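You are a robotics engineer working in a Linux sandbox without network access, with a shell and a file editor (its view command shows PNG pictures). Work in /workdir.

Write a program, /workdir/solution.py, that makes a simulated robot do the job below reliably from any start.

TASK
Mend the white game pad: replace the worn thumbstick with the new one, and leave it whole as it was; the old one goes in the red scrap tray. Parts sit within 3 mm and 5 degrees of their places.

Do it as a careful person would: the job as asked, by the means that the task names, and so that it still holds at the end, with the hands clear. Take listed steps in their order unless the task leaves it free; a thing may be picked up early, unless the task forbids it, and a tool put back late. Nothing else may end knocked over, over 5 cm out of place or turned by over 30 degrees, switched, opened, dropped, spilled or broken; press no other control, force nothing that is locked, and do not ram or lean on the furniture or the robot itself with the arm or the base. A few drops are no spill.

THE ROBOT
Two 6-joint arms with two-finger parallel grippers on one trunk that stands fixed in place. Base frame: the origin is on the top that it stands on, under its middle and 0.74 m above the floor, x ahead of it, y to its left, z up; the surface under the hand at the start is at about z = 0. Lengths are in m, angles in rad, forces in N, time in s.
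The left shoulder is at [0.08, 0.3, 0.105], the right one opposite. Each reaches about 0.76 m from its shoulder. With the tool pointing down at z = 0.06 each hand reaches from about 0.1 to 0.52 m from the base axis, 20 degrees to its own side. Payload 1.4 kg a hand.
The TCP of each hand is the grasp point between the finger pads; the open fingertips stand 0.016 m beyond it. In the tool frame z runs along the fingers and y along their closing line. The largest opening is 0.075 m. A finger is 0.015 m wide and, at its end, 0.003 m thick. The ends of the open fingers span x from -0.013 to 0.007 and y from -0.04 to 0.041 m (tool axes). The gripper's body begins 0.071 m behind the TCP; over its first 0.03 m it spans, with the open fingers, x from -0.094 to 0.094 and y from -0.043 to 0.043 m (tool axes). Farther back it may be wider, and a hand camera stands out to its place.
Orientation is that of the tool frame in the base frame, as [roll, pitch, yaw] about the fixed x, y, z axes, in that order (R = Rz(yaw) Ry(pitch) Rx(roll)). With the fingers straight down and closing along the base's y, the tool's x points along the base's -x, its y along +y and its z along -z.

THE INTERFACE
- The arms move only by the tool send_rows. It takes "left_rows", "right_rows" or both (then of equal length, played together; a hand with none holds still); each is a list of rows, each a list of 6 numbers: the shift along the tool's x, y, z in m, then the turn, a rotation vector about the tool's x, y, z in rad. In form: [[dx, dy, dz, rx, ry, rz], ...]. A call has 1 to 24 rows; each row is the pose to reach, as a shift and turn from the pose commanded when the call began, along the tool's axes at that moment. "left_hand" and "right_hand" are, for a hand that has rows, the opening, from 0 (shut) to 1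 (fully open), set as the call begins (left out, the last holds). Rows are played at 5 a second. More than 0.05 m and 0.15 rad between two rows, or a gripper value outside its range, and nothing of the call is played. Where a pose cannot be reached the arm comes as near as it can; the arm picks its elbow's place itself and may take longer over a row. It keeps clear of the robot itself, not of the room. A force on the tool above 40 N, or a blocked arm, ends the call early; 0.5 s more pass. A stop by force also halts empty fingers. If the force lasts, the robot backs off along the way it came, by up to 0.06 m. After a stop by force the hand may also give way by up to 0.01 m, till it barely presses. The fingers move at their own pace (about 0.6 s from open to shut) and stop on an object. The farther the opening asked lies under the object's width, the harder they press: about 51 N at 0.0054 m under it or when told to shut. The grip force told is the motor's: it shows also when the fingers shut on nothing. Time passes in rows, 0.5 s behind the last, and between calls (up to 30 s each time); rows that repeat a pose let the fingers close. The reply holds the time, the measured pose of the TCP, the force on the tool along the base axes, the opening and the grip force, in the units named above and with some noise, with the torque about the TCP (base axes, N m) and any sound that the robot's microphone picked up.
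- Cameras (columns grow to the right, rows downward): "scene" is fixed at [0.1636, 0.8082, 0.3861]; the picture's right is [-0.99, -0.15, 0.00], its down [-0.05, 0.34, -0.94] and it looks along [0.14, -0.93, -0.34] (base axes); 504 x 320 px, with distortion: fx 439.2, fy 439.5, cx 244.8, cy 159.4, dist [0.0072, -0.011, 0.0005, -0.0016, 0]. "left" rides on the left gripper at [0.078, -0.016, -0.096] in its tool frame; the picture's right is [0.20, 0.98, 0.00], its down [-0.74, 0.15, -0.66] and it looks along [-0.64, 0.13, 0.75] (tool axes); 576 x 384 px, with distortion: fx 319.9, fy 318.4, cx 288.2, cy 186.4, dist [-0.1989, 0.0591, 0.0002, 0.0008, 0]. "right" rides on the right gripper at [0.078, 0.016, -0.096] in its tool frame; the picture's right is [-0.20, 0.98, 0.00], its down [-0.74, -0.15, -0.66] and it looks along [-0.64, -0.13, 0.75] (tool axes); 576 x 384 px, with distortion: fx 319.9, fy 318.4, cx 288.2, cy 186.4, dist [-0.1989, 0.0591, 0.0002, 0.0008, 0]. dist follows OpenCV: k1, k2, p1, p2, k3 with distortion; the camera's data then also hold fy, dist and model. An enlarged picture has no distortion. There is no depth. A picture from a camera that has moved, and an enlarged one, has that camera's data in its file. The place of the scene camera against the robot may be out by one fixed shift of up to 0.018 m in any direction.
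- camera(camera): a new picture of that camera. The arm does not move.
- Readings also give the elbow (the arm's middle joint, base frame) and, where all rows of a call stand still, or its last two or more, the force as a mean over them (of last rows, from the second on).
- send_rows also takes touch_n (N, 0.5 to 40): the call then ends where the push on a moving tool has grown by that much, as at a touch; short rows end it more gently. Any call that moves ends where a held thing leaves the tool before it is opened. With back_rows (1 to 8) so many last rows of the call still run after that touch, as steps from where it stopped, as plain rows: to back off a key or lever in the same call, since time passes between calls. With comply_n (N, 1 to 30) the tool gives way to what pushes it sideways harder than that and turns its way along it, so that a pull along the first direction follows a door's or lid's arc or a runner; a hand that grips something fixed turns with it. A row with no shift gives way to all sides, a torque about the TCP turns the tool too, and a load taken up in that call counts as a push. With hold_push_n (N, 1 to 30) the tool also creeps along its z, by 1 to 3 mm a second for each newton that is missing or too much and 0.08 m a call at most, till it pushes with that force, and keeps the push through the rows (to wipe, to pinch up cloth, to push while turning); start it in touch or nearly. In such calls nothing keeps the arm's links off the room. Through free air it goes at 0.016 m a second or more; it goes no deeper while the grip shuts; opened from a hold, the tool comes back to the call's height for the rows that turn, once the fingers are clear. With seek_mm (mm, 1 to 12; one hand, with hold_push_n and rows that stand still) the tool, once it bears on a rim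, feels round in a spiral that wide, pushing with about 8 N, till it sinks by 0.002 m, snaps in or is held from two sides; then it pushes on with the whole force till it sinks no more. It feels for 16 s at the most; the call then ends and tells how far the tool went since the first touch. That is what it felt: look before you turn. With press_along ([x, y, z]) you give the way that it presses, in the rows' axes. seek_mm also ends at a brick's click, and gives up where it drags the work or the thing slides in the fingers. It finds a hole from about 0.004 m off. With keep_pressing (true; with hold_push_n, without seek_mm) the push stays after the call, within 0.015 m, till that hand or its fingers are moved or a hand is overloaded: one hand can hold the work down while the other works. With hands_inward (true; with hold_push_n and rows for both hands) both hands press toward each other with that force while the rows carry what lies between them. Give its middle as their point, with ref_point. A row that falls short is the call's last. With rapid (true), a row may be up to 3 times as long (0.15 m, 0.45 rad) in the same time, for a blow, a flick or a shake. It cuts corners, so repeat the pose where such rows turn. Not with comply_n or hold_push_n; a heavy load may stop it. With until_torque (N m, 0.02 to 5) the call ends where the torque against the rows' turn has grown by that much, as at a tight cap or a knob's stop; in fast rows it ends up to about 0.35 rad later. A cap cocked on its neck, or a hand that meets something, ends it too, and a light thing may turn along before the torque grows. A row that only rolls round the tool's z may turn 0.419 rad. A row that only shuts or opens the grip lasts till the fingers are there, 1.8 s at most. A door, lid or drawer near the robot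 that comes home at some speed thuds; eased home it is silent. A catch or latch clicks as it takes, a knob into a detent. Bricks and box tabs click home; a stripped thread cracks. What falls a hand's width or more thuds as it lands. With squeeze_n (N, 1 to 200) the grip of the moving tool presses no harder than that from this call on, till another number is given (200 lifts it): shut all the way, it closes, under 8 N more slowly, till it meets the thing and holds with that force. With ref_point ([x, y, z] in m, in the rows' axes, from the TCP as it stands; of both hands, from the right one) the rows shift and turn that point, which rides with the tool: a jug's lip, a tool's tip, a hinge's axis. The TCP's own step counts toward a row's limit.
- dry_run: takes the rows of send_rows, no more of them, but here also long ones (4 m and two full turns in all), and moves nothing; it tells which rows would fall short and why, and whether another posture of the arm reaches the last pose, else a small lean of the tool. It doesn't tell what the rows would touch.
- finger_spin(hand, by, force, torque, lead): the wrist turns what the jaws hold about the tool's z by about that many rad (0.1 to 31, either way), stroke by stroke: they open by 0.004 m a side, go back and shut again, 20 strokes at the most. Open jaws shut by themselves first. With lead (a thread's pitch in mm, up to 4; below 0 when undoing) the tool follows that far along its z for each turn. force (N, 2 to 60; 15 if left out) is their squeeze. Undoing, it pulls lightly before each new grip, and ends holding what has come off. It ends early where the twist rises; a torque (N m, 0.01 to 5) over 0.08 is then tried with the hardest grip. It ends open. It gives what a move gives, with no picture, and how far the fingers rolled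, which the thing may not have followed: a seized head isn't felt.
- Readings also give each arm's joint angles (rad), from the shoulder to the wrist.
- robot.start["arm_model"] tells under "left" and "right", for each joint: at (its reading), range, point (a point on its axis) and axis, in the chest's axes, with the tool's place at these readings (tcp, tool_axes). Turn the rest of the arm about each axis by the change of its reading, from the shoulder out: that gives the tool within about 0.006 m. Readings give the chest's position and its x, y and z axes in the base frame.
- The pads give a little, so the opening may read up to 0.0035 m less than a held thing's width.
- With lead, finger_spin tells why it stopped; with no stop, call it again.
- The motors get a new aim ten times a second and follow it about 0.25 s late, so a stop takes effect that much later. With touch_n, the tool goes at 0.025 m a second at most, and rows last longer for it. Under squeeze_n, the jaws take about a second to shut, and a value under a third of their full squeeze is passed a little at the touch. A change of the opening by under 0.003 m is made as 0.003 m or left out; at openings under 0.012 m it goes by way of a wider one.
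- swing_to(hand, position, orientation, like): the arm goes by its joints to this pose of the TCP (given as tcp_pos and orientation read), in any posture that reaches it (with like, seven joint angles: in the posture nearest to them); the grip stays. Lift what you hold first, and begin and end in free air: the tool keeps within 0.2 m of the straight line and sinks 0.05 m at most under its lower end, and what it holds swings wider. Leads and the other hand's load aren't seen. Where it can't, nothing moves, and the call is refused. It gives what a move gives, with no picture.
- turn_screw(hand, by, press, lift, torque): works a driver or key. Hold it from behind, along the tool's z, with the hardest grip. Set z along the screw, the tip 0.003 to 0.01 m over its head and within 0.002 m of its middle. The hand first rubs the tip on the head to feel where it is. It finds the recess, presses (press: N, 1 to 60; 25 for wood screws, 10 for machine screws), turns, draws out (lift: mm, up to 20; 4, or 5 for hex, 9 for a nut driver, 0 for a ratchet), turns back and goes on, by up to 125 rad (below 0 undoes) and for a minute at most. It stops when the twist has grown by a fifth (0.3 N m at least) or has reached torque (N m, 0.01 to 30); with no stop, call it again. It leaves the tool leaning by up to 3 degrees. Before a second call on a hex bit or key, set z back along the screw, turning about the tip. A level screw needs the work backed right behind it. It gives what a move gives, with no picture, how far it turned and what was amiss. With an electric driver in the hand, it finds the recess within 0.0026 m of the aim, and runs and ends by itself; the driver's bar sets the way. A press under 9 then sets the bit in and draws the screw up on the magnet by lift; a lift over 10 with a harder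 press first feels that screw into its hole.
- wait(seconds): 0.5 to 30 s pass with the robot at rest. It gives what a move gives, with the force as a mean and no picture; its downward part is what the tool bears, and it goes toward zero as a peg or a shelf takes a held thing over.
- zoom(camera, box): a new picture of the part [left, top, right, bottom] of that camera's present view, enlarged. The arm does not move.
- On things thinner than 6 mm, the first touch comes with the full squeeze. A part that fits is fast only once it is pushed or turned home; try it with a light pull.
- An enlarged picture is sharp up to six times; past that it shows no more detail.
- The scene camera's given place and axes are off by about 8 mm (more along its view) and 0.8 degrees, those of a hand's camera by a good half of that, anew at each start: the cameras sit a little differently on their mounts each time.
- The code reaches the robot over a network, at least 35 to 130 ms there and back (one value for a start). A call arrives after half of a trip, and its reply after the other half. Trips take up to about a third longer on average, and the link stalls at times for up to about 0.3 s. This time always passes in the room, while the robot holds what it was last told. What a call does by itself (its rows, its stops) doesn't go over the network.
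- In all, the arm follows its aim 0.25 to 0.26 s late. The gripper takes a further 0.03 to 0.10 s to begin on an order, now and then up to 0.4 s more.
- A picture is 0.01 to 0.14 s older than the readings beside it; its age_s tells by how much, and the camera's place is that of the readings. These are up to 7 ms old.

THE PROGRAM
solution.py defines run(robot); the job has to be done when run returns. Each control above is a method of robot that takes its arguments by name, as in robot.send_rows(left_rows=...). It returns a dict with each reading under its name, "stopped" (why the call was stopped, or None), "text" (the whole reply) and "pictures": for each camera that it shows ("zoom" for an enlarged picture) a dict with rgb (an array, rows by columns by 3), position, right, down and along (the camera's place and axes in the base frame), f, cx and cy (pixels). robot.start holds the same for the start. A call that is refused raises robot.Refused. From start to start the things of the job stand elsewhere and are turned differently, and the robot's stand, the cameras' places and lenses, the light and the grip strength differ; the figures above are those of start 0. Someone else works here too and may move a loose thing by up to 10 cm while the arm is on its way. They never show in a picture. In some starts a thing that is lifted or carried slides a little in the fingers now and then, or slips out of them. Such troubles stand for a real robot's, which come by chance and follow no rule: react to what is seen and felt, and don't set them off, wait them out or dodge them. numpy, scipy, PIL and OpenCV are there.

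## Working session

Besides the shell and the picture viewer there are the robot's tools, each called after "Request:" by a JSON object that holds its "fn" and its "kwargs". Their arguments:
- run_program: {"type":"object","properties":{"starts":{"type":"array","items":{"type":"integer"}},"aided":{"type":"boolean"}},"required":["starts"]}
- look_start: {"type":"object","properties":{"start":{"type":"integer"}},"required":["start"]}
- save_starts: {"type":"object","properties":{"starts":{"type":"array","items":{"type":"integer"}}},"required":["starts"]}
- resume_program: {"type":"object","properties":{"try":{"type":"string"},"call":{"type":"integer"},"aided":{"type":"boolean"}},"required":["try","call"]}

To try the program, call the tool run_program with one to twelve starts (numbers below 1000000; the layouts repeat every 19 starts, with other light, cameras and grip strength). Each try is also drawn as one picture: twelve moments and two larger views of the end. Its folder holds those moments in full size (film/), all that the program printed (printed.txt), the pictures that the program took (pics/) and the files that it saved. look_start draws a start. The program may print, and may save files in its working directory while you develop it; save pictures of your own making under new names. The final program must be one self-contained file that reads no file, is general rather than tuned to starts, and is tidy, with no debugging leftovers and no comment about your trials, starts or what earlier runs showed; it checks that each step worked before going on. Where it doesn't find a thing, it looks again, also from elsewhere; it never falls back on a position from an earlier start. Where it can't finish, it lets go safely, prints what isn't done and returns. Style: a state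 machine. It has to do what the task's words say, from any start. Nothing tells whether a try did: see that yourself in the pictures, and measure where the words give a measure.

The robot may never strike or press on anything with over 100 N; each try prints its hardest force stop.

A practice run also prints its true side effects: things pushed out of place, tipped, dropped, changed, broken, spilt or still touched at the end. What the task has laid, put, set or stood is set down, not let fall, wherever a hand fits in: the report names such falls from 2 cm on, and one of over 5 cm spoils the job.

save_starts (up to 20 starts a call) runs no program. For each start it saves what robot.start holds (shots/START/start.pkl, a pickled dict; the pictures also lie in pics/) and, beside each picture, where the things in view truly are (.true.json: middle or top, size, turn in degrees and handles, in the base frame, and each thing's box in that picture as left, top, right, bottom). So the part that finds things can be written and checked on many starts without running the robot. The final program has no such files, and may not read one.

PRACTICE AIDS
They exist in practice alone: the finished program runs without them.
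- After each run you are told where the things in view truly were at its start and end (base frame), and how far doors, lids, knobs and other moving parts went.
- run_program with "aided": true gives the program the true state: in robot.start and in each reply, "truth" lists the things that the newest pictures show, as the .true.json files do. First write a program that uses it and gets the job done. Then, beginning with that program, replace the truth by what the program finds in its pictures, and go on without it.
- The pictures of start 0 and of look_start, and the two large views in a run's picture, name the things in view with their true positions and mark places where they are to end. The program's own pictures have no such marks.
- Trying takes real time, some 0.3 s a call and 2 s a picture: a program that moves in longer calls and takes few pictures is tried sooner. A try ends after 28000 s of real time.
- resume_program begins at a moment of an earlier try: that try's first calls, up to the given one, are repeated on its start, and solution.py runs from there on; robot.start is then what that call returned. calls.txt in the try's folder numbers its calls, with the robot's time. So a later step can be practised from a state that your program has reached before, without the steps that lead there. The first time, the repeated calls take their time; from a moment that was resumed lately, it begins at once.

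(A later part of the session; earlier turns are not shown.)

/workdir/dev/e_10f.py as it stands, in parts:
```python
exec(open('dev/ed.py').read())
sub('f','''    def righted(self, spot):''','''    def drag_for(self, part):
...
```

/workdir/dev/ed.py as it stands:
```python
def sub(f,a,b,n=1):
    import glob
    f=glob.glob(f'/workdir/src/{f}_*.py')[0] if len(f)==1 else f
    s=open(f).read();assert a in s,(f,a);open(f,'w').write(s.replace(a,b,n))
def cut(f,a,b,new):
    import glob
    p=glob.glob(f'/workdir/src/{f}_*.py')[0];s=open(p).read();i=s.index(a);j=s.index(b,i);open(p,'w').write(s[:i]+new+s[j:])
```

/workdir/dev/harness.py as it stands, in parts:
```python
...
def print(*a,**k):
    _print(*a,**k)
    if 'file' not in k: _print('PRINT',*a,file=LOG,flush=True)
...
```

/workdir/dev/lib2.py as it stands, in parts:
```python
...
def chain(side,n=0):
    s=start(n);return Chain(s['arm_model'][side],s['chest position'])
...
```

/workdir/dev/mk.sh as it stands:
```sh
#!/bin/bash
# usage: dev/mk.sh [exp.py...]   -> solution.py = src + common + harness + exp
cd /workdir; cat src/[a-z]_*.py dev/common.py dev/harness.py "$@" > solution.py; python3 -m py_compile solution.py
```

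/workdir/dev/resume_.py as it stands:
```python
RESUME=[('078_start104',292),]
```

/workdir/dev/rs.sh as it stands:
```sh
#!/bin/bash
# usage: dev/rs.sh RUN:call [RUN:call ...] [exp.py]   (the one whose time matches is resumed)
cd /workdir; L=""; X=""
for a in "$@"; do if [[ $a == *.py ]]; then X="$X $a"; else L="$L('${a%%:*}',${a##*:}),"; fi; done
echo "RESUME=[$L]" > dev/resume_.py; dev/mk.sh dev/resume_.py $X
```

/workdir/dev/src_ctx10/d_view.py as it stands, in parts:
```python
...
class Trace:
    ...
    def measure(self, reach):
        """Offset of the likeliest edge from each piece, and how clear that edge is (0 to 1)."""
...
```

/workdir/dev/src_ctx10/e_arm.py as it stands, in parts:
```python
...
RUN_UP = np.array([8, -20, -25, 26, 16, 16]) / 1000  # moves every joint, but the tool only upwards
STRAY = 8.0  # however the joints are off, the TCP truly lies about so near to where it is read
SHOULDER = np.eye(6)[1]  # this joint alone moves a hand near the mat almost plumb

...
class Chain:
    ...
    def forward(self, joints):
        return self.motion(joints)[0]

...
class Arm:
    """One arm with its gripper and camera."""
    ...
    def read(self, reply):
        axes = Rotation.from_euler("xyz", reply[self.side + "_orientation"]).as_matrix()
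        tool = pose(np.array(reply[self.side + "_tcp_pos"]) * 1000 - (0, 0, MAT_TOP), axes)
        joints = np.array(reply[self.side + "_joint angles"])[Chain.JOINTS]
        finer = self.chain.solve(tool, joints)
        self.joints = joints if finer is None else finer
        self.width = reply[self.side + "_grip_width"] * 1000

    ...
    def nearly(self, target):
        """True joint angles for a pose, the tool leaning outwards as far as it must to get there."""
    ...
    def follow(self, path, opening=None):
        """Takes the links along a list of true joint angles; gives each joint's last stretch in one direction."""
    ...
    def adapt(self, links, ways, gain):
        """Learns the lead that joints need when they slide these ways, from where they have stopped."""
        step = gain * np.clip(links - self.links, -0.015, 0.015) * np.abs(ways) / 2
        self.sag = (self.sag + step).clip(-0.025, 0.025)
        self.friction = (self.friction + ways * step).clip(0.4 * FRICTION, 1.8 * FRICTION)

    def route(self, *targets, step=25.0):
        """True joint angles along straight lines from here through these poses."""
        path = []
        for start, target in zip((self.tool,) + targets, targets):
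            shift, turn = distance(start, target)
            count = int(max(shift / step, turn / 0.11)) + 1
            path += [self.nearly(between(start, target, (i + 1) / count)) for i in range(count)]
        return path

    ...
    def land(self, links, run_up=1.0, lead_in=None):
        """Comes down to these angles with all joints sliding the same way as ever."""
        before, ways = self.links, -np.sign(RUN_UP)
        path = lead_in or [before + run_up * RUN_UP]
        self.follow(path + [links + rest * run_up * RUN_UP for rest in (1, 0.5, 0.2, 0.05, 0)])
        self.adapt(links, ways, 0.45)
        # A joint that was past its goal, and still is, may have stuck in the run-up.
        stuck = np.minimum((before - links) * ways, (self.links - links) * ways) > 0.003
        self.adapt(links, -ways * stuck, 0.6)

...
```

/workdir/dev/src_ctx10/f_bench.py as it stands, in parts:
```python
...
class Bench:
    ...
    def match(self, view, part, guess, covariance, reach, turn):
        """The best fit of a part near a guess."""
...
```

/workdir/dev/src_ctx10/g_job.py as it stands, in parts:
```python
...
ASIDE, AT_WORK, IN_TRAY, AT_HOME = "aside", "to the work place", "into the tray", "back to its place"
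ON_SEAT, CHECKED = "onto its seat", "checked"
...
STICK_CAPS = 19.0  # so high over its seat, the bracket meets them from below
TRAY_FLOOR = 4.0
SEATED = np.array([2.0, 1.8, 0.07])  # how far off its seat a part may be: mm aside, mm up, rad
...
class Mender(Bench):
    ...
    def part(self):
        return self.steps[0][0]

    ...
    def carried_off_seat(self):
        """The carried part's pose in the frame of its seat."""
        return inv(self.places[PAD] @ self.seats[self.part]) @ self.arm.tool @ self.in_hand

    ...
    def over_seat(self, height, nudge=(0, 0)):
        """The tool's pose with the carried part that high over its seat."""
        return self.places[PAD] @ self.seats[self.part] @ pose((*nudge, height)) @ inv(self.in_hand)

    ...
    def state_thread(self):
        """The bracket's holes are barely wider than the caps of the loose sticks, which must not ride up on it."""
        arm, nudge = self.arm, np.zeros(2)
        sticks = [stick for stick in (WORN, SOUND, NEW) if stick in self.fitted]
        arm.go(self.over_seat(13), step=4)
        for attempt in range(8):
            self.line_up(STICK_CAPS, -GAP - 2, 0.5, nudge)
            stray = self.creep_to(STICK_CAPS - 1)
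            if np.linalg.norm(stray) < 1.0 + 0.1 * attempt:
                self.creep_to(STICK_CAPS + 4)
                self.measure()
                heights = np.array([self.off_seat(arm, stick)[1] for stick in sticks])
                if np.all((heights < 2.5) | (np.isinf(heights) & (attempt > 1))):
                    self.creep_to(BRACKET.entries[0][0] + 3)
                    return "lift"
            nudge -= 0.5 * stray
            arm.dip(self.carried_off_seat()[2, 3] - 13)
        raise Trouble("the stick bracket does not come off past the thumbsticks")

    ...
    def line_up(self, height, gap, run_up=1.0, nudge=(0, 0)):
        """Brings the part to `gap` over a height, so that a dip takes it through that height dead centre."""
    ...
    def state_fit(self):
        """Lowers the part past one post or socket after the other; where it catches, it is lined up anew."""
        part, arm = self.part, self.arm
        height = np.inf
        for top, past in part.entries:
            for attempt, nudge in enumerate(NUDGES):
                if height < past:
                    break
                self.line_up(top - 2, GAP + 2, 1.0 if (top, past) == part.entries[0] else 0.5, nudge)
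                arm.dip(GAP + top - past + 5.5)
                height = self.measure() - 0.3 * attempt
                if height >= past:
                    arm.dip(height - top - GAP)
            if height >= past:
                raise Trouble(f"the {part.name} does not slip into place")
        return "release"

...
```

```bash
cd /workdir && cat > dev/e_11a.py <<'E'
exec(open('dev/ed.py').read())
sub('e_arm','''        before, ways = self.links, -np.sign(RUN_UP)
        path = lead_in''','''        before, ways = self.links, -np.sign(RUN_UP)
        if run_up < 1:
            self.curb_rising()
        path = lead_in''')
sub('e_arm','''    def route(self, *targets''','''    def curb_rising(self):
        """Where there is little room above: takes back any lead beyond the usual from the joints that lift."""
        ways = np.sign(RUN_UP)
        excess = LIFTERS * np.maximum(ways * self.sag + self.friction - FRICTION - 0.002, 0) / 2
        self.sag, self.friction = self.sag - ways * excess, self.friction - excess

    def route(self, *targets''')
sub('e_arm','''SHOULDER = np.eye(6)[1]''','''LIFTERS = np.array([0, 1, 1, 1, 0, 0])  # shoulder, elbow, and the wrist's pitch
SHOULDER = np.eye(6)[1]''')
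sub('g_job','''        for top, past in part.entries:
            for attempt, nudge in enumerate(NUDGES):
                if height < past:
                    break
                self.line_up(top - 2, GAP + 2, 1.0 if (top, past) == part.entries[0] else 0.5, nudge)
                arm.dip(GAP + top - past + 5.5)
                height = self.measure() - 0.3 * attempt
                if height >= past:
                    arm.dip(height - top - GAP)
''','''        for (top, past), run_up in zip(part.entries, (1.0, SHORT_RUN_UP)):
            for attempt, nudge in enumerate(NUDGES):
                if height < past:
                    break
                if height < np.inf:
                    arm.dip(height - top - GAP)
                self.line_up(top - 2, GAP + 2, run_up, nudge)
                arm.dip(GAP + top - past + 5.5)
                height = self.measure() - 0.3 * attempt
''')
sub('g_job','''        arm.go(self.over_seat(13), step=4)''','''        arm.go(self.over_seat(UNDER_CAPS), step=4)''')
sub('g_job','''self.line_up(STICK_CAPS, -GAP - 2, 0.5, nudge)''','''self.line_up(STICK_CAPS, UNDER_CAPS - STICK_CAPS, SHORT_RUN_UP, nudge)''')
sub('g_job','''arm.dip(self.carried_off_seat()[2, 3] - 13)''','''arm.dip(self.carried_off_seat()[2, 3] - UNDER_CAPS)''')
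sub('g_job','''TRAY_FLOOR = 4.0''','''UNDER_CAPS, SHORT_RUN_UP = 11.0, 0.5  # lined up at this height with this run-up, it stays below them
TRAY_FLOOR = 4.0''')
E
python3 dev/e_11a.py && cat > dev/x_peak.py <<'E'
# diagnostic: the run-up is played as its own call, so that its peak can be read
_follow=Arm.follow;INLAND=[None]
_land=Arm.land
def _l(s,links,run_up=1.0,lead_in=None):
    INLAND[0]=run_up
    try: return _land(s,links,run_up,lead_in)
    finally: INLAND[0]=None
Arm.land=_l
_play=Arm.play
def _p(s,aims,*a,**k):
    if INLAND[0] is not None and INLAND[0]<1 and MM[0].carried is BRACKET:
        aims=list(aims);z=[s.chain.forward(x)[2,3] for x in aims];i=int(np.argmax(z))
        _play(s,aims[:i+1],*a,**k);log('   PEAK',tw(MM[0].carried_off_seat()).round(1));aims=aims[i+1:]
    return _play(s,aims,*a,**k)
Arm.play=_p
def main(m,state):
    MM[0]=m
    # take the bracket off and put it on again, old and new way in turn
    curb=Arm.curb_rising
    first=True
    for k in range(4):
        Arm.curb_rising=curb if k%2 else (lambda s:None)
        log('ROUND',k,'curb' if k%2 else 'plain')
        m.steps=([] if first else [(BRACKET,ASIDE)])+[(BRACKET,ON_SEAT)]
        st=state if first else 'plan';first=False
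        while st and st!='finish':
            try: st=getattr(m,'state_'+st)()
            except Trouble as t: print('Trouble',st,t);return
E
dev/rs.sh 081_start121:332 dev/x_peak.py
```

```text
Traceback (most recent call last):
  File "/workdir/dev/e_11a.py", line 2, in <module>
    sub('e_arm','''        before, ways = self.links, -np.sign(RUN_UP)
    ~~~^^^^^^^^^^^^^^^^^^^^^^^^^^^^^^^^^^^^^^^^^^^^^^^^^^^^^^^^^^^^^^^
  File "<string>", line 4, in sub
FileNotFoundError: [Errno 2] No such file or directory: 'e_arm'
cat: dev/x_peak.py: No such file or directory
```

Request:
{"fn": "resume_program", "kwargs": {"try": "081_start121", "call": 332}}

```text
start 121: the program ran to its end; ended at 973 s after 261 calls; force stops 0; side effects: none; picture: runs/086_start121/film.png
truly, at the start (base frame, m): game pad body middle [0.312, 0.186, 0.029], turned -42.0 degrees; thumbstick middle [0.225, -0.095, 0.027], turned -90.0 degrees; thumbstick middle [0.342, 0.18, 0.041], turned -42.0 degrees; face plate middle [0.327, 0.203, 0.033], turned -42.0 degrees; direction cross middle [0.295, 0.243, 0.051], turned -42.0 degrees; button disc middle [0.371, 0.175, 0.052], turned -42.0 degrees; worn thumbstick middle [0.303, 0.215, 0.041], turned -42.0 degrees; red scrap tray middle [0.305, -0.19, 0.019], turned -90.0 degrees; beige work mat middle [0.305, 0.065, 0.003], turned -90.0 degrees; white usb plug middle [0.386, 0.55, 0.006], turned -180.0 degrees; white usb plug middle [0.424, 0.55, 0.006], turned 180.0 degrees; black video plug middle [0.349, 0.55, 0.006], turned 180.0 degrees; blue usb plug middle [0.461, 0.55, 0.006], turned -180.0 degrees; black video plug middle [0.311, 0.55, 0.006], turned -180.0 degrees; blue usb plug middle [0.499, 0.55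, 0.006], turned 180.0 degrees; yellow network plug middle [0.274, 0.548, 0.007], turned 180.0 degrees
truly, at the end (base frame, m): game pad body middle [0.305, 0.188, 0.029], turned -42.0 degrees; thumbstick middle [0.296, 0.217, 0.041], turned -132.0 degrees; thumbstick middle [0.335, 0.182, 0.041], turned -42.0 degrees; stick bracket middle [0.318, 0.203, 0.029], turned -42.0 degrees; face plate middle [0.32, 0.205, 0.033], turned -42.0 degrees; direction cross middle [0.288, 0.246, 0.051], turned -42.0 degrees; button disc middle [0.364, 0.178, 0.052], turned -42.0 degrees; worn thumbstick middle [0.303, -0.192, 0.031], turned -91.0 degrees; red scrap tray top [0.305, -0.189, 0.01], turned -90.0 degrees; red scrap tray middle [0.305, -0.189, 0.019], turned -90.0 degrees; black video plug middle [0.311, 0.55, 0.006], turned -180.0 degrees; black video plug middle [0.349, 0.55, 0.006], turned 180.0 degrees; yellow network plug middle [0.274, 0.548, 0.007], turned 180.0 degrees; white usb plug middle [0.386, 0.55, 0.006], turned -180.0 degrees; yellow network plug middle [0.236, 0.548, 0.007], turned -180.0 degrees; white usb plug middle [0.424, 0.55, 0.006], turned 180.0 degrees
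Done: stick bracket onto its seat
Done: sound thumbstick checked
Done: new thumbstick checked
Done: lock cap onto its seat
Done: face plate onto its seat
Done: direction cross onto its seat
Done: button disc onto its seat
Done: game pad back to its place
The game pad is mended.
```

```bash
cd /workdir && cat dev/ed.py dev/rs.sh; sed -i "s/sub('e_arm'/sub('src\/e_arm.py'/; s/sub('g_job'/sub('src\/g_job.py'/" dev/e_11a.py && python3 dev/e_11a.py && diff -r src dev/src_ctx10
cat > dev/x_peak.py <<'E'
# diagnostic: the run-up is played as its own call, so that its peak can be read
INLAND=[None]
_land=Arm.land
def _l(s,links,run_up=1.0,lead_in=None):
    INLAND[0]=run_up
    try: return _land(s,links,run_up,lead_in)
    finally: INLAND[0]=None
Arm.land=_l
_play=Arm.play
def _p(s,aims,*a,**k):
    if INLAND[0] is not None and INLAND[0]<1 and MM[0].carried is BRACKET:
        aims=list(aims);z=[s.chain.forward(x)[2,3] for x in aims];i=int(np.argmax(z))
        _play(s,aims[:i+1],*a,**k);log('   PEAK',tw(MM[0].carried_off_seat()).round(1));aims=aims[i+1:]
    return _play(s,aims,*a,**k)
Arm.play=_p
def main(m,state):
    MM[0]=m
    curb=Arm.curb_rising
    first=True
    for k in range(4):
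        Arm.curb_rising=curb if k%2 else (lambda s:None)
        log('ROUND',k,'curb' if k%2 else 'plain')
        m.steps=([] if first else [(BRACKET,ASIDE)])+[(BRACKET,ON_SEAT)]
        st=state if first else 'plan';first=False
        while st and st!='finish':
            try: st=getattr(m,'state_'+st)()
            except Trouble as t: print('Trouble',st,t);return
E
dev/rs.sh 081_start121:332 dev/x_peak.py && tail -3 solution.py
```

```text
def sub(f,a,b,n=1):
    import glob
    f=glob.glob(f'/workdir/src/{f}_*.py')[0] if len(f)==1 else f
    s=open(f).read();assert a in s,(f,a);open(f,'w').write(s.replace(a,b,n))
def cut(f,a,b,new):
    import glob
    p=glob.glob(f'/workdir/src/{f}_*.py')[0];s=open(p).read();i=s.index(a);j=s.index(b,i);open(p,'w').write(s[:i]+new+s[j:])
#!/bin/bash
# usage: dev/rs.sh RUN:call [RUN:call ...] [exp.py]   (the one whose time matches is resumed)
cd /workdir; L=""; X=""
for a in "$@"; do if [[ $a == *.py ]]; then X="$X $a"; else L="$L('${a%%:*}',${a##*:}),"; fi; done
echo "RESUME=[$L]" > dev/resume_.py; dev/mk.sh dev/resume_.py $X
diff -r src/e_arm.py dev/src_ctx10/e_arm.py
14d13
< LIFTERS = np.array([0, 1, 1, 1, 0, 0])  # shoulder, elbow, and the wrist's pitch
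197,202d195
<     def curb_rising(self):
<         """Where there is little room above: takes back any lead beyond the usual from the joints that lift."""
<         ways = np.sign(RUN_UP)
<         excess = LIFTERS * np.maximum(ways * self.sag + self.friction - FRICTION - 0.002, 0) / 2
<         self.sag, self.friction = self.sag - ways * excess, self.friction - excess
< 
226,227d218
<         if run_up < 1:
<             self.curb_rising()
diff -r src/g_job.py dev/src_ctx10/g_job.py
20d19
< UNDER_CAPS, SHORT_RUN_UP = 11.0, 0.5  # lined up at this height with this run-up, it stays below them
341c340
<         arm.go(self.over_seat(UNDER_CAPS), step=4)
---
>         arm.go(self.over_seat(13), step=4)
343c342
<             self.line_up(STICK_CAPS, UNDER_CAPS - STICK_CAPS, SHORT_RUN_UP, nudge)
---
>             self.line_up(STICK_CAPS, -GAP - 2, 0.5, nudge)
353c352
<             arm.dip(self.carried_off_seat()[2, 3] - UNDER_CAPS)
---
>             arm.dip(self.carried_off_seat()[2, 3] - 13)
431c430
<         for (top, past), run_up in zip(part.entries, (1.0, SHORT_RUN_UP)):
---
>         for top, past in part.entries:
435,437c434
<                 if height < np.inf:
<                     arm.dip(height - top - GAP)
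<                 self.line_up(top - 2, GAP + 2, run_up, nudge)
---
>                 self.line_up(top - 2, GAP + 2, 1.0 if (top, past) == part.entries[0] else 0.5, nudge)
439a437,438
>                 if height >= past:
>                     arm.dip(height - top - GAP)
        while st and st!='finish':
            try: st=getattr(m,'state_'+st)()
            except Trouble as t: print('Trouble',st,t);return
```

Request:
{"fn": "resume_program", "kwargs": {"try": "081_start121", "call": 332}}

```text
start 121: the program ran to its end; ended at 723 s after 115 calls; force stops 0; side effects: gamepad bracket is still touched; picture: runs/087_start121/film.png
truly, at the start (base frame, m): game pad body middle [0.312, 0.186, 0.029], turned -42.0 degrees; thumbstick middle [0.225, -0.095, 0.027], turned -90.0 degrees; thumbstick middle [0.342, 0.18, 0.041], turned -42.0 degrees; face plate middle [0.327, 0.203, 0.033], turned -42.0 degrees; direction cross middle [0.295, 0.243, 0.051], turned -42.0 degrees; button disc middle [0.371, 0.175, 0.052], turned -42.0 degrees; worn thumbstick middle [0.303, 0.215, 0.041], turned -42.0 degrees; red scrap tray middle [0.305, -0.19, 0.019], turned -90.0 degrees; beige work mat middle [0.305, 0.065, 0.003], turned -90.0 degrees; white usb plug middle [0.386, 0.55, 0.006], turned -180.0 degrees; white usb plug middle [0.424, 0.55, 0.006], turned 180.0 degrees; black video plug middle [0.349, 0.55, 0.006], turned 180.0 degrees; blue usb plug middle [0.461, 0.55, 0.006], turned -180.0 degrees; black video plug middle [0.311, 0.55, 0.006], turned -180.0 degrees; blue usb plug middle [0.499, 0.55, 0.006], turned 180.0 degrees; yellow network plug middle [0.274, 0.548, 0.007], turned 180.0 degrees
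truly, at the end (base frame, m): game pad body middle [0.312, 0.056, 0.029], turned -35.0 degrees; thumbstick middle [0.299, 0.083, 0.043], turned -125.0 degrees; thumbstick middle [0.352, 0.048, 0.032], turned -10.0 degrees; stick bracket middle [0.325, 0.072, 0.041], turned -35.0 degrees; lock cap middle [0.272, 0.307, 0.01], turned -35.0 degrees; face plate middle [0.363, 0.192, 0.019], turned -34.0 degrees; direction cross middle [0.252, 0.186, 0.011], turned -33.0 degrees; button disc middle [0.272, 0.247, 0.011], turned -34.0 degrees; worn thumbstick middle [0.303, -0.192, 0.031], turned -91.0 degrees; red scrap tray top [0.305, -0.189, 0.01], turned -90.0 degrees; beige work mat middle [0.305, 0.066, 0.003], turned -90.0 degrees; red scrap tray middle [0.305, -0.189, 0.019], turned -90.0 degrees; game pad leaflet middle [0.606, 0.052, 0.133], turned -95.0 degrees
Trouble fit the stick bracket does not line up with its seat
```

```bash
cd /workdir; grep -E "ROUND|PEAK|FIT|THREAD|RELEASE|LIFT|Trouble|MEASURE|creep|OFF" runs/087_start121/log.txt | cut -c1-100 | sed 's/  */ /g'
```

```text
ROUND 0 plain
[332] FIT ('stick bracket', 'onto its seat') t=561 real=2
 MEASURE [-0.1 0.6 33.2 -0.3 -1. -0. ]
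 MEASURE [ 0.9 -0.9 35.1 0.1 -1.1 -0.1]
 MEASURE [ 0.7 0.2 34.5 -0.1 -1.2 -0. ]
 MEASURE [-2.4 0.5 16.2 -0.3 1.8 0.1]
 PEAK [-0.6 -1.2 18.9 -0. 1.7 0.2]
 PEAK [ 5. -1.2 22.6 0. -2.2 -0. ]
 PEAK [ 6.1 0.9 21.8 0.4 -2.6 0.3]
 PEAK [ 6.3 0.1 21.2 0.2 -2.1 0.3]
 PEAK [ 5.2 -1.7 20.2 0.3 -1.7 0.2]
 PEAK [ 7.6 1.9 25. 0.3 -2.6 0.1]
 MEASURE [ 1.2 -0. 8.6 -0.6 -0.8 0.6]
 PEAK [ 5.5 -0.1 21.7 0.4 -2.1 0.1]
 MEASURE [ 1.5 -0. 12.3 -0.7 -1.6 0.1]
 MEASURE [ 0. 0. 4.8 0.2 -0.3 -0.4]
 PEAK [ 6.3 1.4 22.8 0.5 -2.9 -0.1]
 MEASURE [ 1. -0.6 11.5 -1. -1. 0.2]
 PEAK [ 4.9 0.3 23.3 -0.6 -2.4 0.5]
 MEASURE [ 0.7 -0. 11.1 -0.2 -1.4 0.4]
 MEASURE [ 0. -0.1 5. 0.6 -0.2 -0.1]
 MEASURE [ 1.9 -0.4 12.6 -0.3 -2. -0.1]
 PEAK [ 7.1 0.5 25.9 0.1 -3.5 0.3]
 PEAK [ 8.5 1.1 26.3 0.2 -2.8 0.2]
 MEASURE [ 0.8 -0.3 11. -0.2 -0.9 -0.1]
 MEASURE [-0.4 -0.3 5.6 0.7 0. -0.3]
 PEAK [ 7.9 -1.6 25.5 0.8 -2.7 0.1]
 PEAK [ 6.8 -1.4 24.9 0.5 -3. 0.3]
 PEAK [ 7.6 -1.1 27.7 0.4 -3. 0.6]
 PEAK [15.1 -2.3 32.8 0.4 -4.6 0.2]
 PEAK [17.1 -1.5 31.4 0.1 -5. 0.1]
 PEAK [ 5.6 0.6 25.3 0.4 -2.2 0.4]
 PEAK [ 6. 2.7 24.8 -0. -2.1 0.3]
 MEASURE [ 3. 0.7 10.3 -0. -5.3 0.1]
 PEAK [10.9 0.3 25.2 0.4 -7.3 0.3]
 PEAK [14.3 -0.7 31.2 0.2 -4.5 0.2]
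 PEAK [ 2.6 -0.4 23.3 -0.2 -1.3 0.1]
 MEASURE [ 1.8 -0.4 11.1 -0.4 -4.5 0.1]
 PEAK [ 5.7 0.1 21.7 0.2 -5.6 0.3]
 PEAK [10.5 0.7 28.7 1. -4. 0.3]
 PEAK [-6.1 3.1 26.5 0.6 0. 0.3]
 PEAK [ 1.1 1.2 25.2 0.6 -1.6 0.5]
 PEAK [ 0.4 -2.8 22.5 0.4 -1.6 -0.1]
 PEAK [ 2.3 0.1 25.2 0.4 -1.1 0. ]
 PEAK [ 3.3 -0.1 24.3 0.3 -1.8 0.1]
 PEAK [ 1.5 -0.8 25.2 0.7 -1.2 0.1]
 PEAK [ 5.7 2.2 24.5 0.6 -2.2 0. ]
 PEAK [ 7.3 -1.8 26.3 0.6 -1.6 0.3]
 PEAK [ 6. -0.9 22.5 0.1 -1.9 -0.1]
 PEAK [ 0.3 0.6 25. 0.5 -1.8 0.3]
PRINT Trouble fit the stick bracket does not line up with its seat
```

```bash
cd /workdir && cat > dev/x_peak.py <<'E'
def main(m,state):
    MM[0]=m;a=m.left
    np.set_printoptions(precision=1,suppress=True,linewidth=200)
    ways=np.sign(RUN_UP)
    log('leads up',(a.sag+ways*a.friction)*1e3,'down',(a.sag-ways*a.friction)*1e3)
    base=a.nearly(m.over_seat(55))
    a.land(base)
    for ru,up in [(0.5,FRICTION)]*4+[(0.5,0.7*FRICTION)]*4+[(0.5,0.4*FRICTION)]*3+[(1.0,0.7*FRICTION)]*3+[(0.25,0.7*FRICTION)]*3:
        down=a.sag-ways*a.friction;u=ways*up
        a.sag,a.friction=(u+down)/2,ways*(u-down)/2
        b=a.links
        a.follow([b+ru*RUN_UP,base+ru*RUN_UP])
        pk=a.links;lead=a.aim-a.joints
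        a.follow([base+r*ru*RUN_UP for r in (0.5,0.2,0.05,0)])
        e=a.links-base
        F=lambda q:tw(inv(a.chain.forward(base)@m.in_hand)@a.chain.forward(q)@m.in_hand)[:3]
        log('ru',ru,'up %.1f'%(up[1]/FRICTION[1]),'over',((pk-base)*ways*1e3).round(),'uplead',(lead*1e3).round(),'peak',F(pk),'| land',F(a.links),(e*1e3).round())
        a.adapt(base,-ways,0.45)
E
dev/rs.sh 081_start121:332 dev/x_peak.py
```

```text
(no output)
```

Request:
{"fn": "resume_program", "kwargs": {"try": "081_start121", "call": 332}}

```text
start 121: the program ran to its end; ended at 626 s after 35 calls; force stops 0; side effects: gamepad bracket is still touched; picture: runs/088_start121/film.png
truly, at the start (base frame, m): game pad body middle [0.312, 0.186, 0.029], turned -42.0 degrees; thumbstick middle [0.225, -0.095, 0.027], turned -90.0 degrees; thumbstick middle [0.342, 0.18, 0.041], turned -42.0 degrees; face plate middle [0.327, 0.203, 0.033], turned -42.0 degrees; direction cross middle [0.295, 0.243, 0.051], turned -42.0 degrees; button disc middle [0.371, 0.175, 0.052], turned -42.0 degrees; worn thumbstick middle [0.303, 0.215, 0.041], turned -42.0 degrees; red scrap tray middle [0.305, -0.19, 0.019], turned -90.0 degrees; beige work mat middle [0.305, 0.065, 0.003], turned -90.0 degrees; white usb plug middle [0.386, 0.55, 0.006], turned -180.0 degrees; white usb plug middle [0.424, 0.55, 0.006], turned 180.0 degrees; black video plug middle [0.349, 0.55, 0.006], turned 180.0 degrees; blue usb plug middle [0.461, 0.55, 0.006], turned -180.0 degrees; black video plug middle [0.311, 0.55, 0.006], turned -180.0 degrees; blue usb plug middle [0.499, 0.55, 0.006], turned 180.0 degrees; yellow network plug middle [0.274, 0.548, 0.007], turned 180.0 degrees
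truly, at the end (base frame, m): game pad body middle [0.312, 0.056, 0.029], turned -35.0 degrees; thumbstick middle [0.299, 0.083, 0.041], turned -125.0 degrees; thumbstick middle [0.342, 0.054, 0.041], turned -35.0 degrees; stick bracket middle [0.321, 0.072, 0.083], turned -35.0 degrees; lock cap middle [0.272, 0.307, 0.011], turned -35.0 degrees; face plate middle [0.363, 0.192, 0.019], turned -34.0 degrees; direction cross middle [0.252, 0.186, 0.011], turned -33.0 degrees; button disc middle [0.272, 0.247, 0.011], turned -34.0 degrees; worn thumbstick middle [0.303, -0.192, 0.031], turned -91.0 degrees; red scrap tray top [0.305, -0.189, 0.01], turned -90.0 degrees; beige work mat middle [0.305, 0.066, 0.003], turned -90.0 degrees; red scrap tray middle [0.305, -0.189, 0.019], turned -90.0 degrees; game pad leaflet middle [0.606, 0.052, 0.133], turned -95.0 degrees
```

```bash
cd /workdir; cat runs/088_start121/log.txt | cut -c1-200 | sed 's/  */ /g; s/\. / /g; s/\.\]/]/g'
```

```text
resumed ('081_start121', 332)
leads up [ 13.1 -30 -25.8 23.5 17.8 13.1] down [-10.3 29.6 19.8 -30 -21.3 -12.6]
 land [-0.3 -2.3 4.9 0.3 0.2 0 ] lead [-12 27 14 -23 -19 -14]
ru 0.5 up 1.0 over [ 3 13 -1 10 7 9] uplead [ -8 -20 -32 24 17 -14] peak [-2.7 0 4.5] | land [-0.6 0.6 -2.3] [-0 -1 11 -9 2 1]
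ru 0.5 up 1.0 over [ 0 -1 11 15 3 3] uplead [ 10 15 -19 20 -13 -9] peak [-0.8 0.5 2.7] | land [ 0.4 -0 -2 ] [-0 0 7 -9 -1 1]
ru 0.5 up 1.0 over [-0 8 1 6 5 5] uplead [ 10 -25 -30 28 18 -10] peak [-1 0.9 2.9] | land [ 0.7 0.5 -2.2] [-2 5 2 -5 -1 -3]
ru 0.5 up 1.0 over [-2 2 15 16 5 4] uplead [ 13 -31 -16 18 19 19] peak [-0.1 1.4 4.6] | land [-0.2 0.9 1.8] [-2 -5 -1 2 1 -1]
ru 0.5 up 0.7 over [-1 2 2 4 2 6] uplead [ 9 18 -4 -5 16 13] peak [-0.2 0.8 1.3] | land [0.4 0.7 1.3] [-1 -1 -4 3 1 -2]
ru 0.5 up 0.7 over [-2 1 4 1 4 1] uplead [ 9 18 -1 -4 15 17] peak [0.8 1.1 1.2] | land [-0.1 0.5 -0.7] [-2 1 2 -2 0 2]
ru 0.5 up 0.7 over [-2 -3 2 9 1 2] uplead [ 10 -28 -23 19 18 -6] peak [-1.8 1 -0.2] | land [-1.1 0.2 0.2] [-1 3 -4 8 -1 0]
ru 0.5 up 0.7 over [-2 -3 2 6 0 6] uplead [ 9 -28 -2 -11 18 12] peak [-1.2 0.5 -0.2] | land [-1.1 0.9 -1.3] [-2 3 2 2 2 3]
ru 0.5 up 0.4 over [-3 -5 -0 0 -1 2] uplead [ 7 -23 -20 -6 -10 -8] peak [-0.2 0.7 -1.6] | land [-0.8 0.2 -3.9] [ -1 2 13 -10 -1 -1]
ru 0.5 up 0.4 over [-2 -4 -7 -5 -1 3] uplead [ 6 -22 -26 25 14 10] peak [-0.5 0.4 -3.1] | land [-0.2 0.5 -2.3] [-2 3 6 -5 -1 2]
ru 0.5 up 0.4 over [-1 -3 -5 -1 2 3] uplead [ 6 -21 -24 21 12 -8] peak [-1.1 0.7 -2.2] | land [-0.8 1.1 -1.6] [-3 2 4 -1 -0 -2]
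ru 1.0 up 0.7 over [-2 4 20 22 12 10] uplead [ 13 -32 -18 18 14 16] peak [-0.4 2.4 6.4] | land [0.5 0.6 2.9] [-2 -5 -6 4 -0 -1]
ru 1.0 up 0.7 over [ 0 4 21 15 10 14] uplead [11 8 4 -3 16 11] peak [1.6 1.1 6.5] | land [-0.5 0.3 0.3] [-0 -4 4 -2 2 5]
ru 1.0 up 0.7 over [ 1 4 14 23 2 4] uplead [ 11 9 -23 18 -6 -3] peak [-2 0.2 5.3] | land [-0.6 0.1 0.2] [ 1 5 -7 9 2 0]
ru 0.25 up 0.7 over [-1 -5 5 7 -0 2] uplead [ -1 -26 8 -16 -15 12] peak [-0.5 0.4 -0.3] | land [ 0.8 -0.6 -0.7] [ 0 8 -8 4 -3 -3]
ru 0.25 up 0.7 over [ 1 -6 -2 -1 2 3] uplead [ 5 -26 5 -11 13 11] peak [-0.5 -0.2 -2.4] | land [-3.1 -0.2 -5.5] [ 2 5 17 -6 0 -3]
ru 0.25 up 0.7 over [ 1 -7 -7 0 4 4] uplead [ -3 -27 -25 20 11 11] peak [-2 0.3 -3.6] | land [-0.8 -0.5 -2.9] [ 1 5 6 -3 -0 3]
```

```bash
cd /workdir && cat > dev/x_peak.py <<'E'
# diagnostic: the run-up is played as its own call, so that its peak can be read
INLAND=[None]
_land=Arm.land
def _l(s,links,run_up=1.0,lead_in=None):
    INLAND[0]=run_up,links
    try: return _land(s,links,run_up,lead_in)
    finally: INLAND[0]=None
Arm.land=_l
_play=Arm.play
def _p(s,aims,*a,**k):
    if INLAND[0] is not None and INLAND[0][0]<1 and MM[0].carried is BRACKET:
        aims=list(aims);z=[s.chain.forward(x)[2,3] for x in aims];i=int(np.argmax(z))
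        _play(s,aims[:i+1],*a,**k);log('   PEAK',tw(MM[0].carried_off_seat()).round(1),((s.links-INLAND[0][1])*np.sign(RUN_UP)*1e3).round());aims=aims[i+1:]
    return _play(s,aims,*a,**k)
Arm.play=_p
def main(m,state):
    MM[0]=m
    first=True
    for k in range(3):
        log('ROUND',k)
        m.steps=([] if first else [(BRACKET,ASIDE)])+[(BRACKET,ON_SEAT)]
        st=state if first else 'plan';first=False
        while st and st!='finish':
            try: st=getattr(m,'state_'+st)()
            except Trouble as t: print('Trouble',st,t);return
E
dev/rs.sh 081_start121:332 dev/x_peak.py
```

```text
(no output)
```

Request:
{"fn": "resume_program", "kwargs": {"try": "081_start121", "call": 332}}

```text
start 121: the program ran to its end; ended at 972 s after 291 calls; force stops 0; side effects: none; picture: runs/089_start121/film.png
truly, at the start (base frame, m): game pad body middle [0.312, 0.186, 0.029], turned -42.0 degrees; thumbstick middle [0.225, -0.095, 0.027], turned -90.0 degrees; thumbstick middle [0.342, 0.18, 0.041], turned -42.0 degrees; face plate middle [0.327, 0.203, 0.033], turned -42.0 degrees; direction cross middle [0.295, 0.243, 0.051], turned -42.0 degrees; button disc middle [0.371, 0.175, 0.052], turned -42.0 degrees; worn thumbstick middle [0.303, 0.215, 0.041], turned -42.0 degrees; red scrap tray middle [0.305, -0.19, 0.019], turned -90.0 degrees; beige work mat middle [0.305, 0.065, 0.003], turned -90.0 degrees; white usb plug middle [0.386, 0.55, 0.006], turned -180.0 degrees; white usb plug middle [0.424, 0.55, 0.006], turned 180.0 degrees; black video plug middle [0.349, 0.55, 0.006], turned 180.0 degrees; blue usb plug middle [0.461, 0.55, 0.006], turned -180.0 degrees; black video plug middle [0.311, 0.55, 0.006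], turned -180.0 degrees; blue usb plug middle [0.499, 0.55, 0.006], turned 180.0 degrees; yellow network plug middle [0.274, 0.548, 0.007], turned 180.0 degrees
truly, at the end (base frame, m): game pad body middle [0.312, 0.056, 0.029], turned -35.0 degrees; thumbstick middle [0.3, 0.083, 0.041], turned -125.0 degrees; thumbstick middle [0.342, 0.053, 0.041], turned -35.0 degrees; stick bracket middle [0.323, 0.072, 0.029], turned -35.0 degrees; lock cap middle [0.272, 0.307, 0.011], turned -35.0 degrees; face plate middle [0.363, 0.192, 0.019], turned -34.0 degrees; direction cross middle [0.252, 0.186, 0.011], turned -33.0 degrees; button disc middle [0.272, 0.247, 0.011], turned -34.0 degrees; worn thumbstick middle [0.303, -0.192, 0.031], turned -91.0 degrees; red scrap tray top [0.305, -0.189, 0.01], turned -90.0 degrees; beige work mat middle [0.305, 0.066, 0.003], turned -90.0 degrees; red scrap tray middle [0.305, -0.189, 0.019], turned -90.0 degrees; game pad leaflet middle [0.606, 0.052, 0.133], turned -95.0 degrees
Done: stick bracket onto its seat
Done: stick bracket aside
Done: stick bracket onto its seat
Done: stick bracket aside
Done: stick bracket onto its seat
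```

```bash
cd /workdir; grep -E "ROUND|PEAK|FIT|THREAD|RELEASE|LIFT|Trouble|MEASURE|creep|OFF" runs/089_start121/log.txt | cut -c1-100 | sed 's/  */ /g; s/\. / /g; s/\.\]/]/g'
```

```text
ROUND 0
[332] FIT ('stick bracket', 'onto its seat') t=561 real=2
 MEASURE [ 0.1 0.1 32.4 -0.5 -0.6 0.2]
 MEASURE [-2.3 0.5 15.9 -0.6 2.2 -0.1]
 PEAK [-1 -0 16.8 -0.3 2.6 -0 ] [ -4 -52 90 99 -8 -4]
 PEAK [ 2.1 -0.1 16.3 0.3 -1.1 0.2] [ 3 1 19 19 7 6]
 MEASURE [ 1.7 -0.1 12.1 -0.5 -1.6 0.2]
 MEASURE [-0 0.5 -0.8 0.1 0.5 0.1]
[354] RELEASE ('stick bracket', 'onto its seat') t=594 real=38
 OFF stick bracket [ 0.2 -0.7 0.4]
ROUND 1
 OFF stick bracket [ 0.2 -1.1 0.7]
[370] LIFT ('stick bracket', 'aside') t=616 real=57
 MEASURE [ 0.2 0.4 -0.7 -0 -0.4 0.1]
[372] THREAD ('stick bracket', 'aside') t=616 real=58
 PEAK [-0.9 -1.1 11.6 0.3 0.3 0.2] [ 5 17 -20 -22 5 9]
 MEASURE [-1.8 1.6 9.3 0 1.6 0.3]
 PEAK [-3.1 0.7 13.6 0.5 2 0.5] [ 0 -3 13 21 5 9]
 PEAK [-0.5 1.5 15.1 0.2 1.5 0.2] [-4 -4 22 21 1 1]
 PEAK [-1.6 -0.9 12.6 0.6 1.5 0.1] [ 6 -2 10 10 7 8]
 PEAK [-3.3 -1.9 10.5 0.2 1.5 -0 ] [ 6 3 -7 -2 1 5]
 PEAK [-2.2 -0.3 13.8 0.4 1.4 0.1] [ 3 3 6 10 5 5]
 PEAK [-0.8 1 15.2 0.2 1.4 0.4] [-2 -1 18 18 1 4]
 PEAK [-2.8 0.6 13.1 0.4 1.8 0.3] [ 1 -2 10 16 5 5]
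 PEAK [ 0.1 -1.6 14 0.2 1.4 -0.3] [ 5 -5 20 14 1 1]
 PEAK [-2.3 -0.7 14 0.4 1.8 0.3] [ 4 -4 16 21 4 9]
 PEAK [-1.9 -2.1 14.4 0.6 1.4 0.3] [ 9 2 11 14 8 14]
 MEASURE [-1.3 0.4 12.6 -0.1 1.8 0.2]
 creep 5.4 z 51.4 [-0.3 0.9 18.2 -0.7 0.8 0.1]
 creep 4.8 z 56.9 [ 0.6 0.8 23.8 -0.7 -0.3 0.3]
 MEASURE [ 0.8 0.8 23.7 -0.3 -0.3 -0.2]
 OFF sound thumbstick [ 0.1 -0.7 0.7]
 OFF new thumbstick [0.3 0.1 0.6]
 creep 9.1 z 65.8 [ 2.3 0.7 32.5 -0.6 -1.9 -0.2]
[410] LIFT ('stick bracket', 'aside') t=667 real=107
 MEASURE [ 2.2 0.9 32.9 -0.6 -2 -0.2]
 MEASURE [-0.3 -1 40.7 0.2 -0.2 -0.1]
[440] FIT ('stick bracket', 'onto its seat') t=708 real=157
 MEASURE [ 0.1 0.2 31.3 -0.4 -0.9 -0.1]
 MEASURE [-3.4 0.5 13.8 -0.1 1.7 0 ]
 PEAK [-3.2 -0 16.3 0.2 1.7 0.3] [ 1 -27 54 72 1 5]
 PEAK [ 0.5 -2.5 15.1 0.1 -0.7 -0.2] [ 8 -1 16 20 2 4]
 PEAK [ 2.5 -0.9 16.8 0.4 -1.2 0.2] [ 6 1 21 20 10 9]
 MEASURE [ 0.5 0.2 9.9 -0.7 -0.8 0 ]
 MEASURE [-0.3 -0.2 -0.6 -0.5 0.3 -0.2]
[459] RELEASE ('stick bracket', 'onto its seat') t=735 real=186
 OFF stick bracket [ 0.1 -1 0.5]
ROUND 2
 OFF stick bracket [ 0.2 -1.6 0.7]
[475] LIFT ('stick bracket', 'aside') t=757 real=206
 MEASURE [ 0.1 -0.4 -0.6 -0.1 -0.4 -0 ]
[477] THREAD ('stick bracket', 'aside') t=757 real=208
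 PEAK [-1.4 -0.9 15.4 0.1 0 0.1] [ 3 27 -18 -15 1 5]
 PEAK [-2 -2 16.3 0.1 1.4 0.2] [ 5 5 14 19 -1 9]
 PEAK [-1.4 -0.9 15.2 0.4 0.8 0.1] [ 5 11 1 4 5 6]
 PEAK [-0.2 -1 15.6 0.4 1 0.1] [ 5 4 13 11 6 7]
 PEAK [-1 -0.2 15.8 0.3 1.5 -0 ] [ 2 -2 22 23 3 1]
 PEAK [-2.8 0.9 14.3 0.6 1.5 0.3] [ 1 4 6 14 8 7]
 PEAK [ 2.1 -0.9 15.4 0.4 0.6 0.2] [ 4 2 17 6 6 7]
 PEAK [ 3.4 -2.7 18.1 0.3 0.6 0.2] [ 7 -2 34 18 3 11]
 MEASURE [-1.4 0.8 10.3 -0.8 1.8 -0.1]
 PEAK [-0.6 0.3 14.2 -0.6 1.8 0 ] [ -7 -8 24 22 -14 -7]
 PEAK [-2.7 -1 13 0.4 1.5 0.2] [5 2 4 9 4 9]
 PEAK [-1.3 -1.4 16.2 0.4 1.3 0.1] [ 5 2 17 19 4 8]
 MEASURE [-1.9 0.4 11 -0.2 1.5 -0.1]
 creep 7.0 z 52.4 [ 0.3 1 19.3 -0.5 -0 -0.1]
 PEAK [-3.4 0.5 15.7 0.1 1.1 0.1] [-2 15 -3 7 0 0]
 PEAK [ 0.4 -2.6 16.9 0.5 0.8 0.4] [ 8 5 18 13 7 14]
 PEAK [-1.6 -1.5 14.7 0.1 1.2 0.3] [ 2 5 8 10 -1 8]
 PEAK [-0.8 1.8 17.7 0.3 1.4 0.2] [-5 0 26 28 3 -1]
 PEAK [-0.3 -1.7 14.7 0.6 1.2 0.1] [ 7 -1 16 13 9 9]
 PEAK [-4.2 -3.3 12.1 0.8 1.8 -0.1] [13 1 1 11 10 12]
 PEAK [-1.3 -1.7 14.1 0.3 1.3 0.6] [ 3 1 11 11 2 14]
 PEAK [-3.7 -2.6 13.2 0.7 1.4 0 ] [11 7 -2 6 10 12]
 PEAK [-1.2 0 14.3 0.8 1.5 0.4] [ 3 -2 16 16 11 11]
 MEASURE [-2 -0.7 10.4 0.9 1.4 0.2]
 creep 7.6 z 50.3 [-1.5 0.6 17.4 0.3 0.3 0.2]
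 PEAK [-2.5 -0.7 18.3 0.8 0.8 0.4] [ 5 20 1 12 12 12]
 PEAK [-2.3 -1.9 13.6 0.6 2 0.4] [ 6 -5 15 21 7 13]
 MEASURE [-0.3 -0.4 11.7 -0.5 1.5 0.2]
 PEAK [-0.1 -2 14.6 -0.4 1.5 0.5] [-2 -3 18 17 -9 8]
 MEASURE [-1.1 -0.6 10.4 0.2 1.4 -0.1]
 creep 7.6 z 51.5 [ 0.8 -0.3 18.5 -0.1 -0.1 -0.1]
 creep 4.5 z 55.2 [ 1.7 -0.4 22.3 -0.1 -0.8 -0.1]
 MEASURE [ 1.5 -0.1 22.2 -0.3 -0.6 -0.2]
 OFF sound thumbstick [ 0.1 -0.7 0.9]
 OFF new thumbstick [ 0.5 -0 0.5]
 creep 10.6 z 67.1 [ 3.4 -0 34 -0.5 -2.7 -0.3]
[555] LIFT ('stick bracket', 'aside') t=865 real=315
 MEASURE [ 2.8 0.3 34.1 -0.4 -3 0.1]
 MEASURE [-0.2 -0.3 40.4 0.5 -0.4 -0.2]
[585] FIT ('stick bracket', 'onto its seat') t=906 real=368
 MEASURE [ 0.1 0.2 33.8 -0.5 -0.6 0.1]
 MEASURE [ 0.5 -0.7 32.4 -0.1 -1 -0 ]
 MEASURE [-1.8 -0.7 16.7 -0.4 1.8 0.1]
 PEAK [-2.8 -2.5 17.4 -0.1 2.1 0.1] [ 4 -38 73 88 -5 6]
 PEAK [ 0.5 -1.3 14.6 0.4 -0.8 -0.1] [ 7 2 11 15 8 5]
 PEAK [ 0.9 -1.3 16.3 0.2 -1 0.2] [ 5 4 15 19 5 8]
 MEASURE [ 1.3 -0.5 12.1 -0.2 -2 0 ]
 MEASURE [-0.3 -0 0.1 0.3 -0.1 0 ]
[617] RELEASE ('stick bracket', 'onto its seat') t=965 real=424
 OFF stick bracket [ 0.1 -1.3 1.1]
```

```bash
cd /workdir && cat > dev/e_11b.py <<'E'
exec(open('dev/ed.py').read())
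sub('e','''LIFTERS = np.array([0, 1, 1, 1, 0, 0])  # shoulder, elbow, and the wrist's pitch
''','')
sub('e','''STRAY = 8.0''','''CURB = np.array([12, 32, 21, 26, 20, 18]) / 1000  # with more lead than this, a run-up overshoots
STRAY = 8.0''')
sub('e','''"""Where there is little room above: takes back any lead beyond the usual from the joints that lift."""''','''"""Where there is little room above: limits the joints' lead for a run-up, and keeps that for landing."""''')
sub('e','''LIFTERS * np.maximum(ways * self.sag + self.friction - FRICTION - 0.002, 0) / 2''','''np.maximum(ways * self.sag + self.friction - CURB, 0) / 2''')
E
python3 dev/e_11b.py && cat > dev/x_rounds.py <<'E'
def main(m,state):
    MM[0]=m
    first=True
    for k in range(4):
        log('ROUND',k)
        m.steps=([] if first else [(BRACKET,ASIDE)])+[(BRACKET,ON_SEAT)]
        st=state if first else 'plan';first=False
        while st and st!='finish':
            try: st=getattr(m,'state_'+st)()
            except Trouble as t: print('Trouble',st,t);return
E
dev/rs.sh 081_start121:332 dev/x_rounds.py
cat > dev/t82.py <<'E'
import glob,re,sys,numpy as np
T=[];F=[];P=[];TA=[]
for f in sorted(sum((glob.glob(f'runs/{a}_start*/log.txt') for a in sys.argv[1:]),[])):
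    L=open(f).read().split('\n')
    for i,l in enumerate(L):
        m=re.match(r"\[\d+\] (FIT|THREAD) \('(stick bracket|face plate)'",l)
        if not m: continue
        j=i+1
        while j<len(L) and not L[j].startswith('['): j+=1
        seg=[x.split()[0] for x in L[i+1:j] if x.split()]
        if m[1]=='THREAD': T.append(seg.count('land'));TA.append(seg.count('dip'))
        elif 'dip' in seg: (F if m[2][0]=='s' else P).append(seg[seg.index('dip'):].count('land'))
for n,v in (('thread lands',T),('thread retries',TA),('bracket 2nd lands',F),('plate 2nd lands',P)): print(n,len(v),'mean %.1f'%np.mean(v or [0]),sorted(v))
E
python3 dev/t82.py 069 076 078
```

```text
thread lands 36 mean 5.4 [1, 1, 2, 2, 2, 2, 3, 3, 3, 3, 3, 3, 3, 4, 4, 4, 4, 5, 5, 5, 5, 6, 6, 6, 7, 7, 7, 8, 8, 8, 9, 9, 11, 12, 12, 13]
thread retries 36 mean 0.4 [0, 0, 0, 0, 0, 0, 0, 0, 0, 0, 0, 0, 0, 0, 0, 0, 0, 0, 0, 0, 0, 0, 0, 0, 1, 1, 1, 1, 1, 1, 1, 1, 1, 1, 2, 2]
bracket 2nd lands 33 mean 4.8 [1, 1, 1, 1, 1, 1, 2, 2, 2, 2, 2, 2, 3, 3, 3, 3, 3, 4, 4, 4, 4, 5, 5, 6, 7, 8, 9, 9, 10, 10, 11, 14, 15]
plate 2nd lands 34 mean 3.1 [1, 1, 1, 1, 1, 1, 1, 1, 2, 2, 2, 2, 2, 2, 3, 3, 3, 3, 3, 3, 4, 4, 4, 4, 4, 4, 4, 5, 5, 5, 6, 6, 7, 7]
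```

Request:
{"fn": "resume_program", "kwargs": {"try": "081_start121", "call": 332}}

```text
start 121: the program ran to its end; ended at 1112 s after 359 calls; force stops 0; side effects: none; picture: runs/090_start121/film.png
truly, at the start (base frame, m): game pad body middle [0.312, 0.186, 0.029], turned -42.0 degrees; thumbstick middle [0.225, -0.095, 0.027], turned -90.0 degrees; thumbstick middle [0.342, 0.18, 0.041], turned -42.0 degrees; face plate middle [0.327, 0.203, 0.033], turned -42.0 degrees; direction cross middle [0.295, 0.243, 0.051], turned -42.0 degrees; button disc middle [0.371, 0.175, 0.052], turned -42.0 degrees; worn thumbstick middle [0.303, 0.215, 0.041], turned -42.0 degrees; red scrap tray middle [0.305, -0.19, 0.019], turned -90.0 degrees; beige work mat middle [0.305, 0.065, 0.003], turned -90.0 degrees; white usb plug middle [0.386, 0.55, 0.006], turned -180.0 degrees; white usb plug middle [0.424, 0.55, 0.006], turned 180.0 degrees; black video plug middle [0.349, 0.55, 0.006], turned 180.0 degrees; blue usb plug middle [0.461, 0.55, 0.006], turned -180.0 degrees; black video plug middle [0.311, 0.55, 0.006], turned -180.0 degrees; blue usb plug middle [0.499, 0.55, 0.006], turned 180.0 degrees; yellow network plug middle [0.274, 0.548, 0.007], turned 180.0 degrees
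truly, at the end (base frame, m): game pad body middle [0.312, 0.056, 0.029], turned -35.0 degrees; thumbstick middle [0.3, 0.084, 0.041], turned -125.0 degrees; thumbstick middle [0.342, 0.054, 0.041], turned -35.0 degrees; stick bracket middle [0.323, 0.072, 0.029], turned -35.0 degrees; lock cap middle [0.272, 0.307, 0.011], turned -35.0 degrees; face plate middle [0.363, 0.192, 0.019], turned -34.0 degrees; direction cross middle [0.252, 0.186, 0.011], turned -33.0 degrees; button disc middle [0.272, 0.247, 0.011], turned -34.0 degrees; worn thumbstick middle [0.303, -0.192, 0.031], turned -91.0 degrees; red scrap tray top [0.305, -0.189, 0.01], turned -90.0 degrees; beige work mat middle [0.305, 0.066, 0.003], turned -90.0 degrees; red scrap tray middle [0.305, -0.189, 0.019], turned -90.0 degrees; game pad leaflet middle [0.606, 0.052, 0.133], turned -95.0 degrees
Done: stick bracket onto its seat
Done: stick bracket aside
Done: stick bracket onto its seat
Done: stick bracket aside
Done: stick bracket onto its seat
Done: stick bracket aside
Done: stick bracket onto its seat
```

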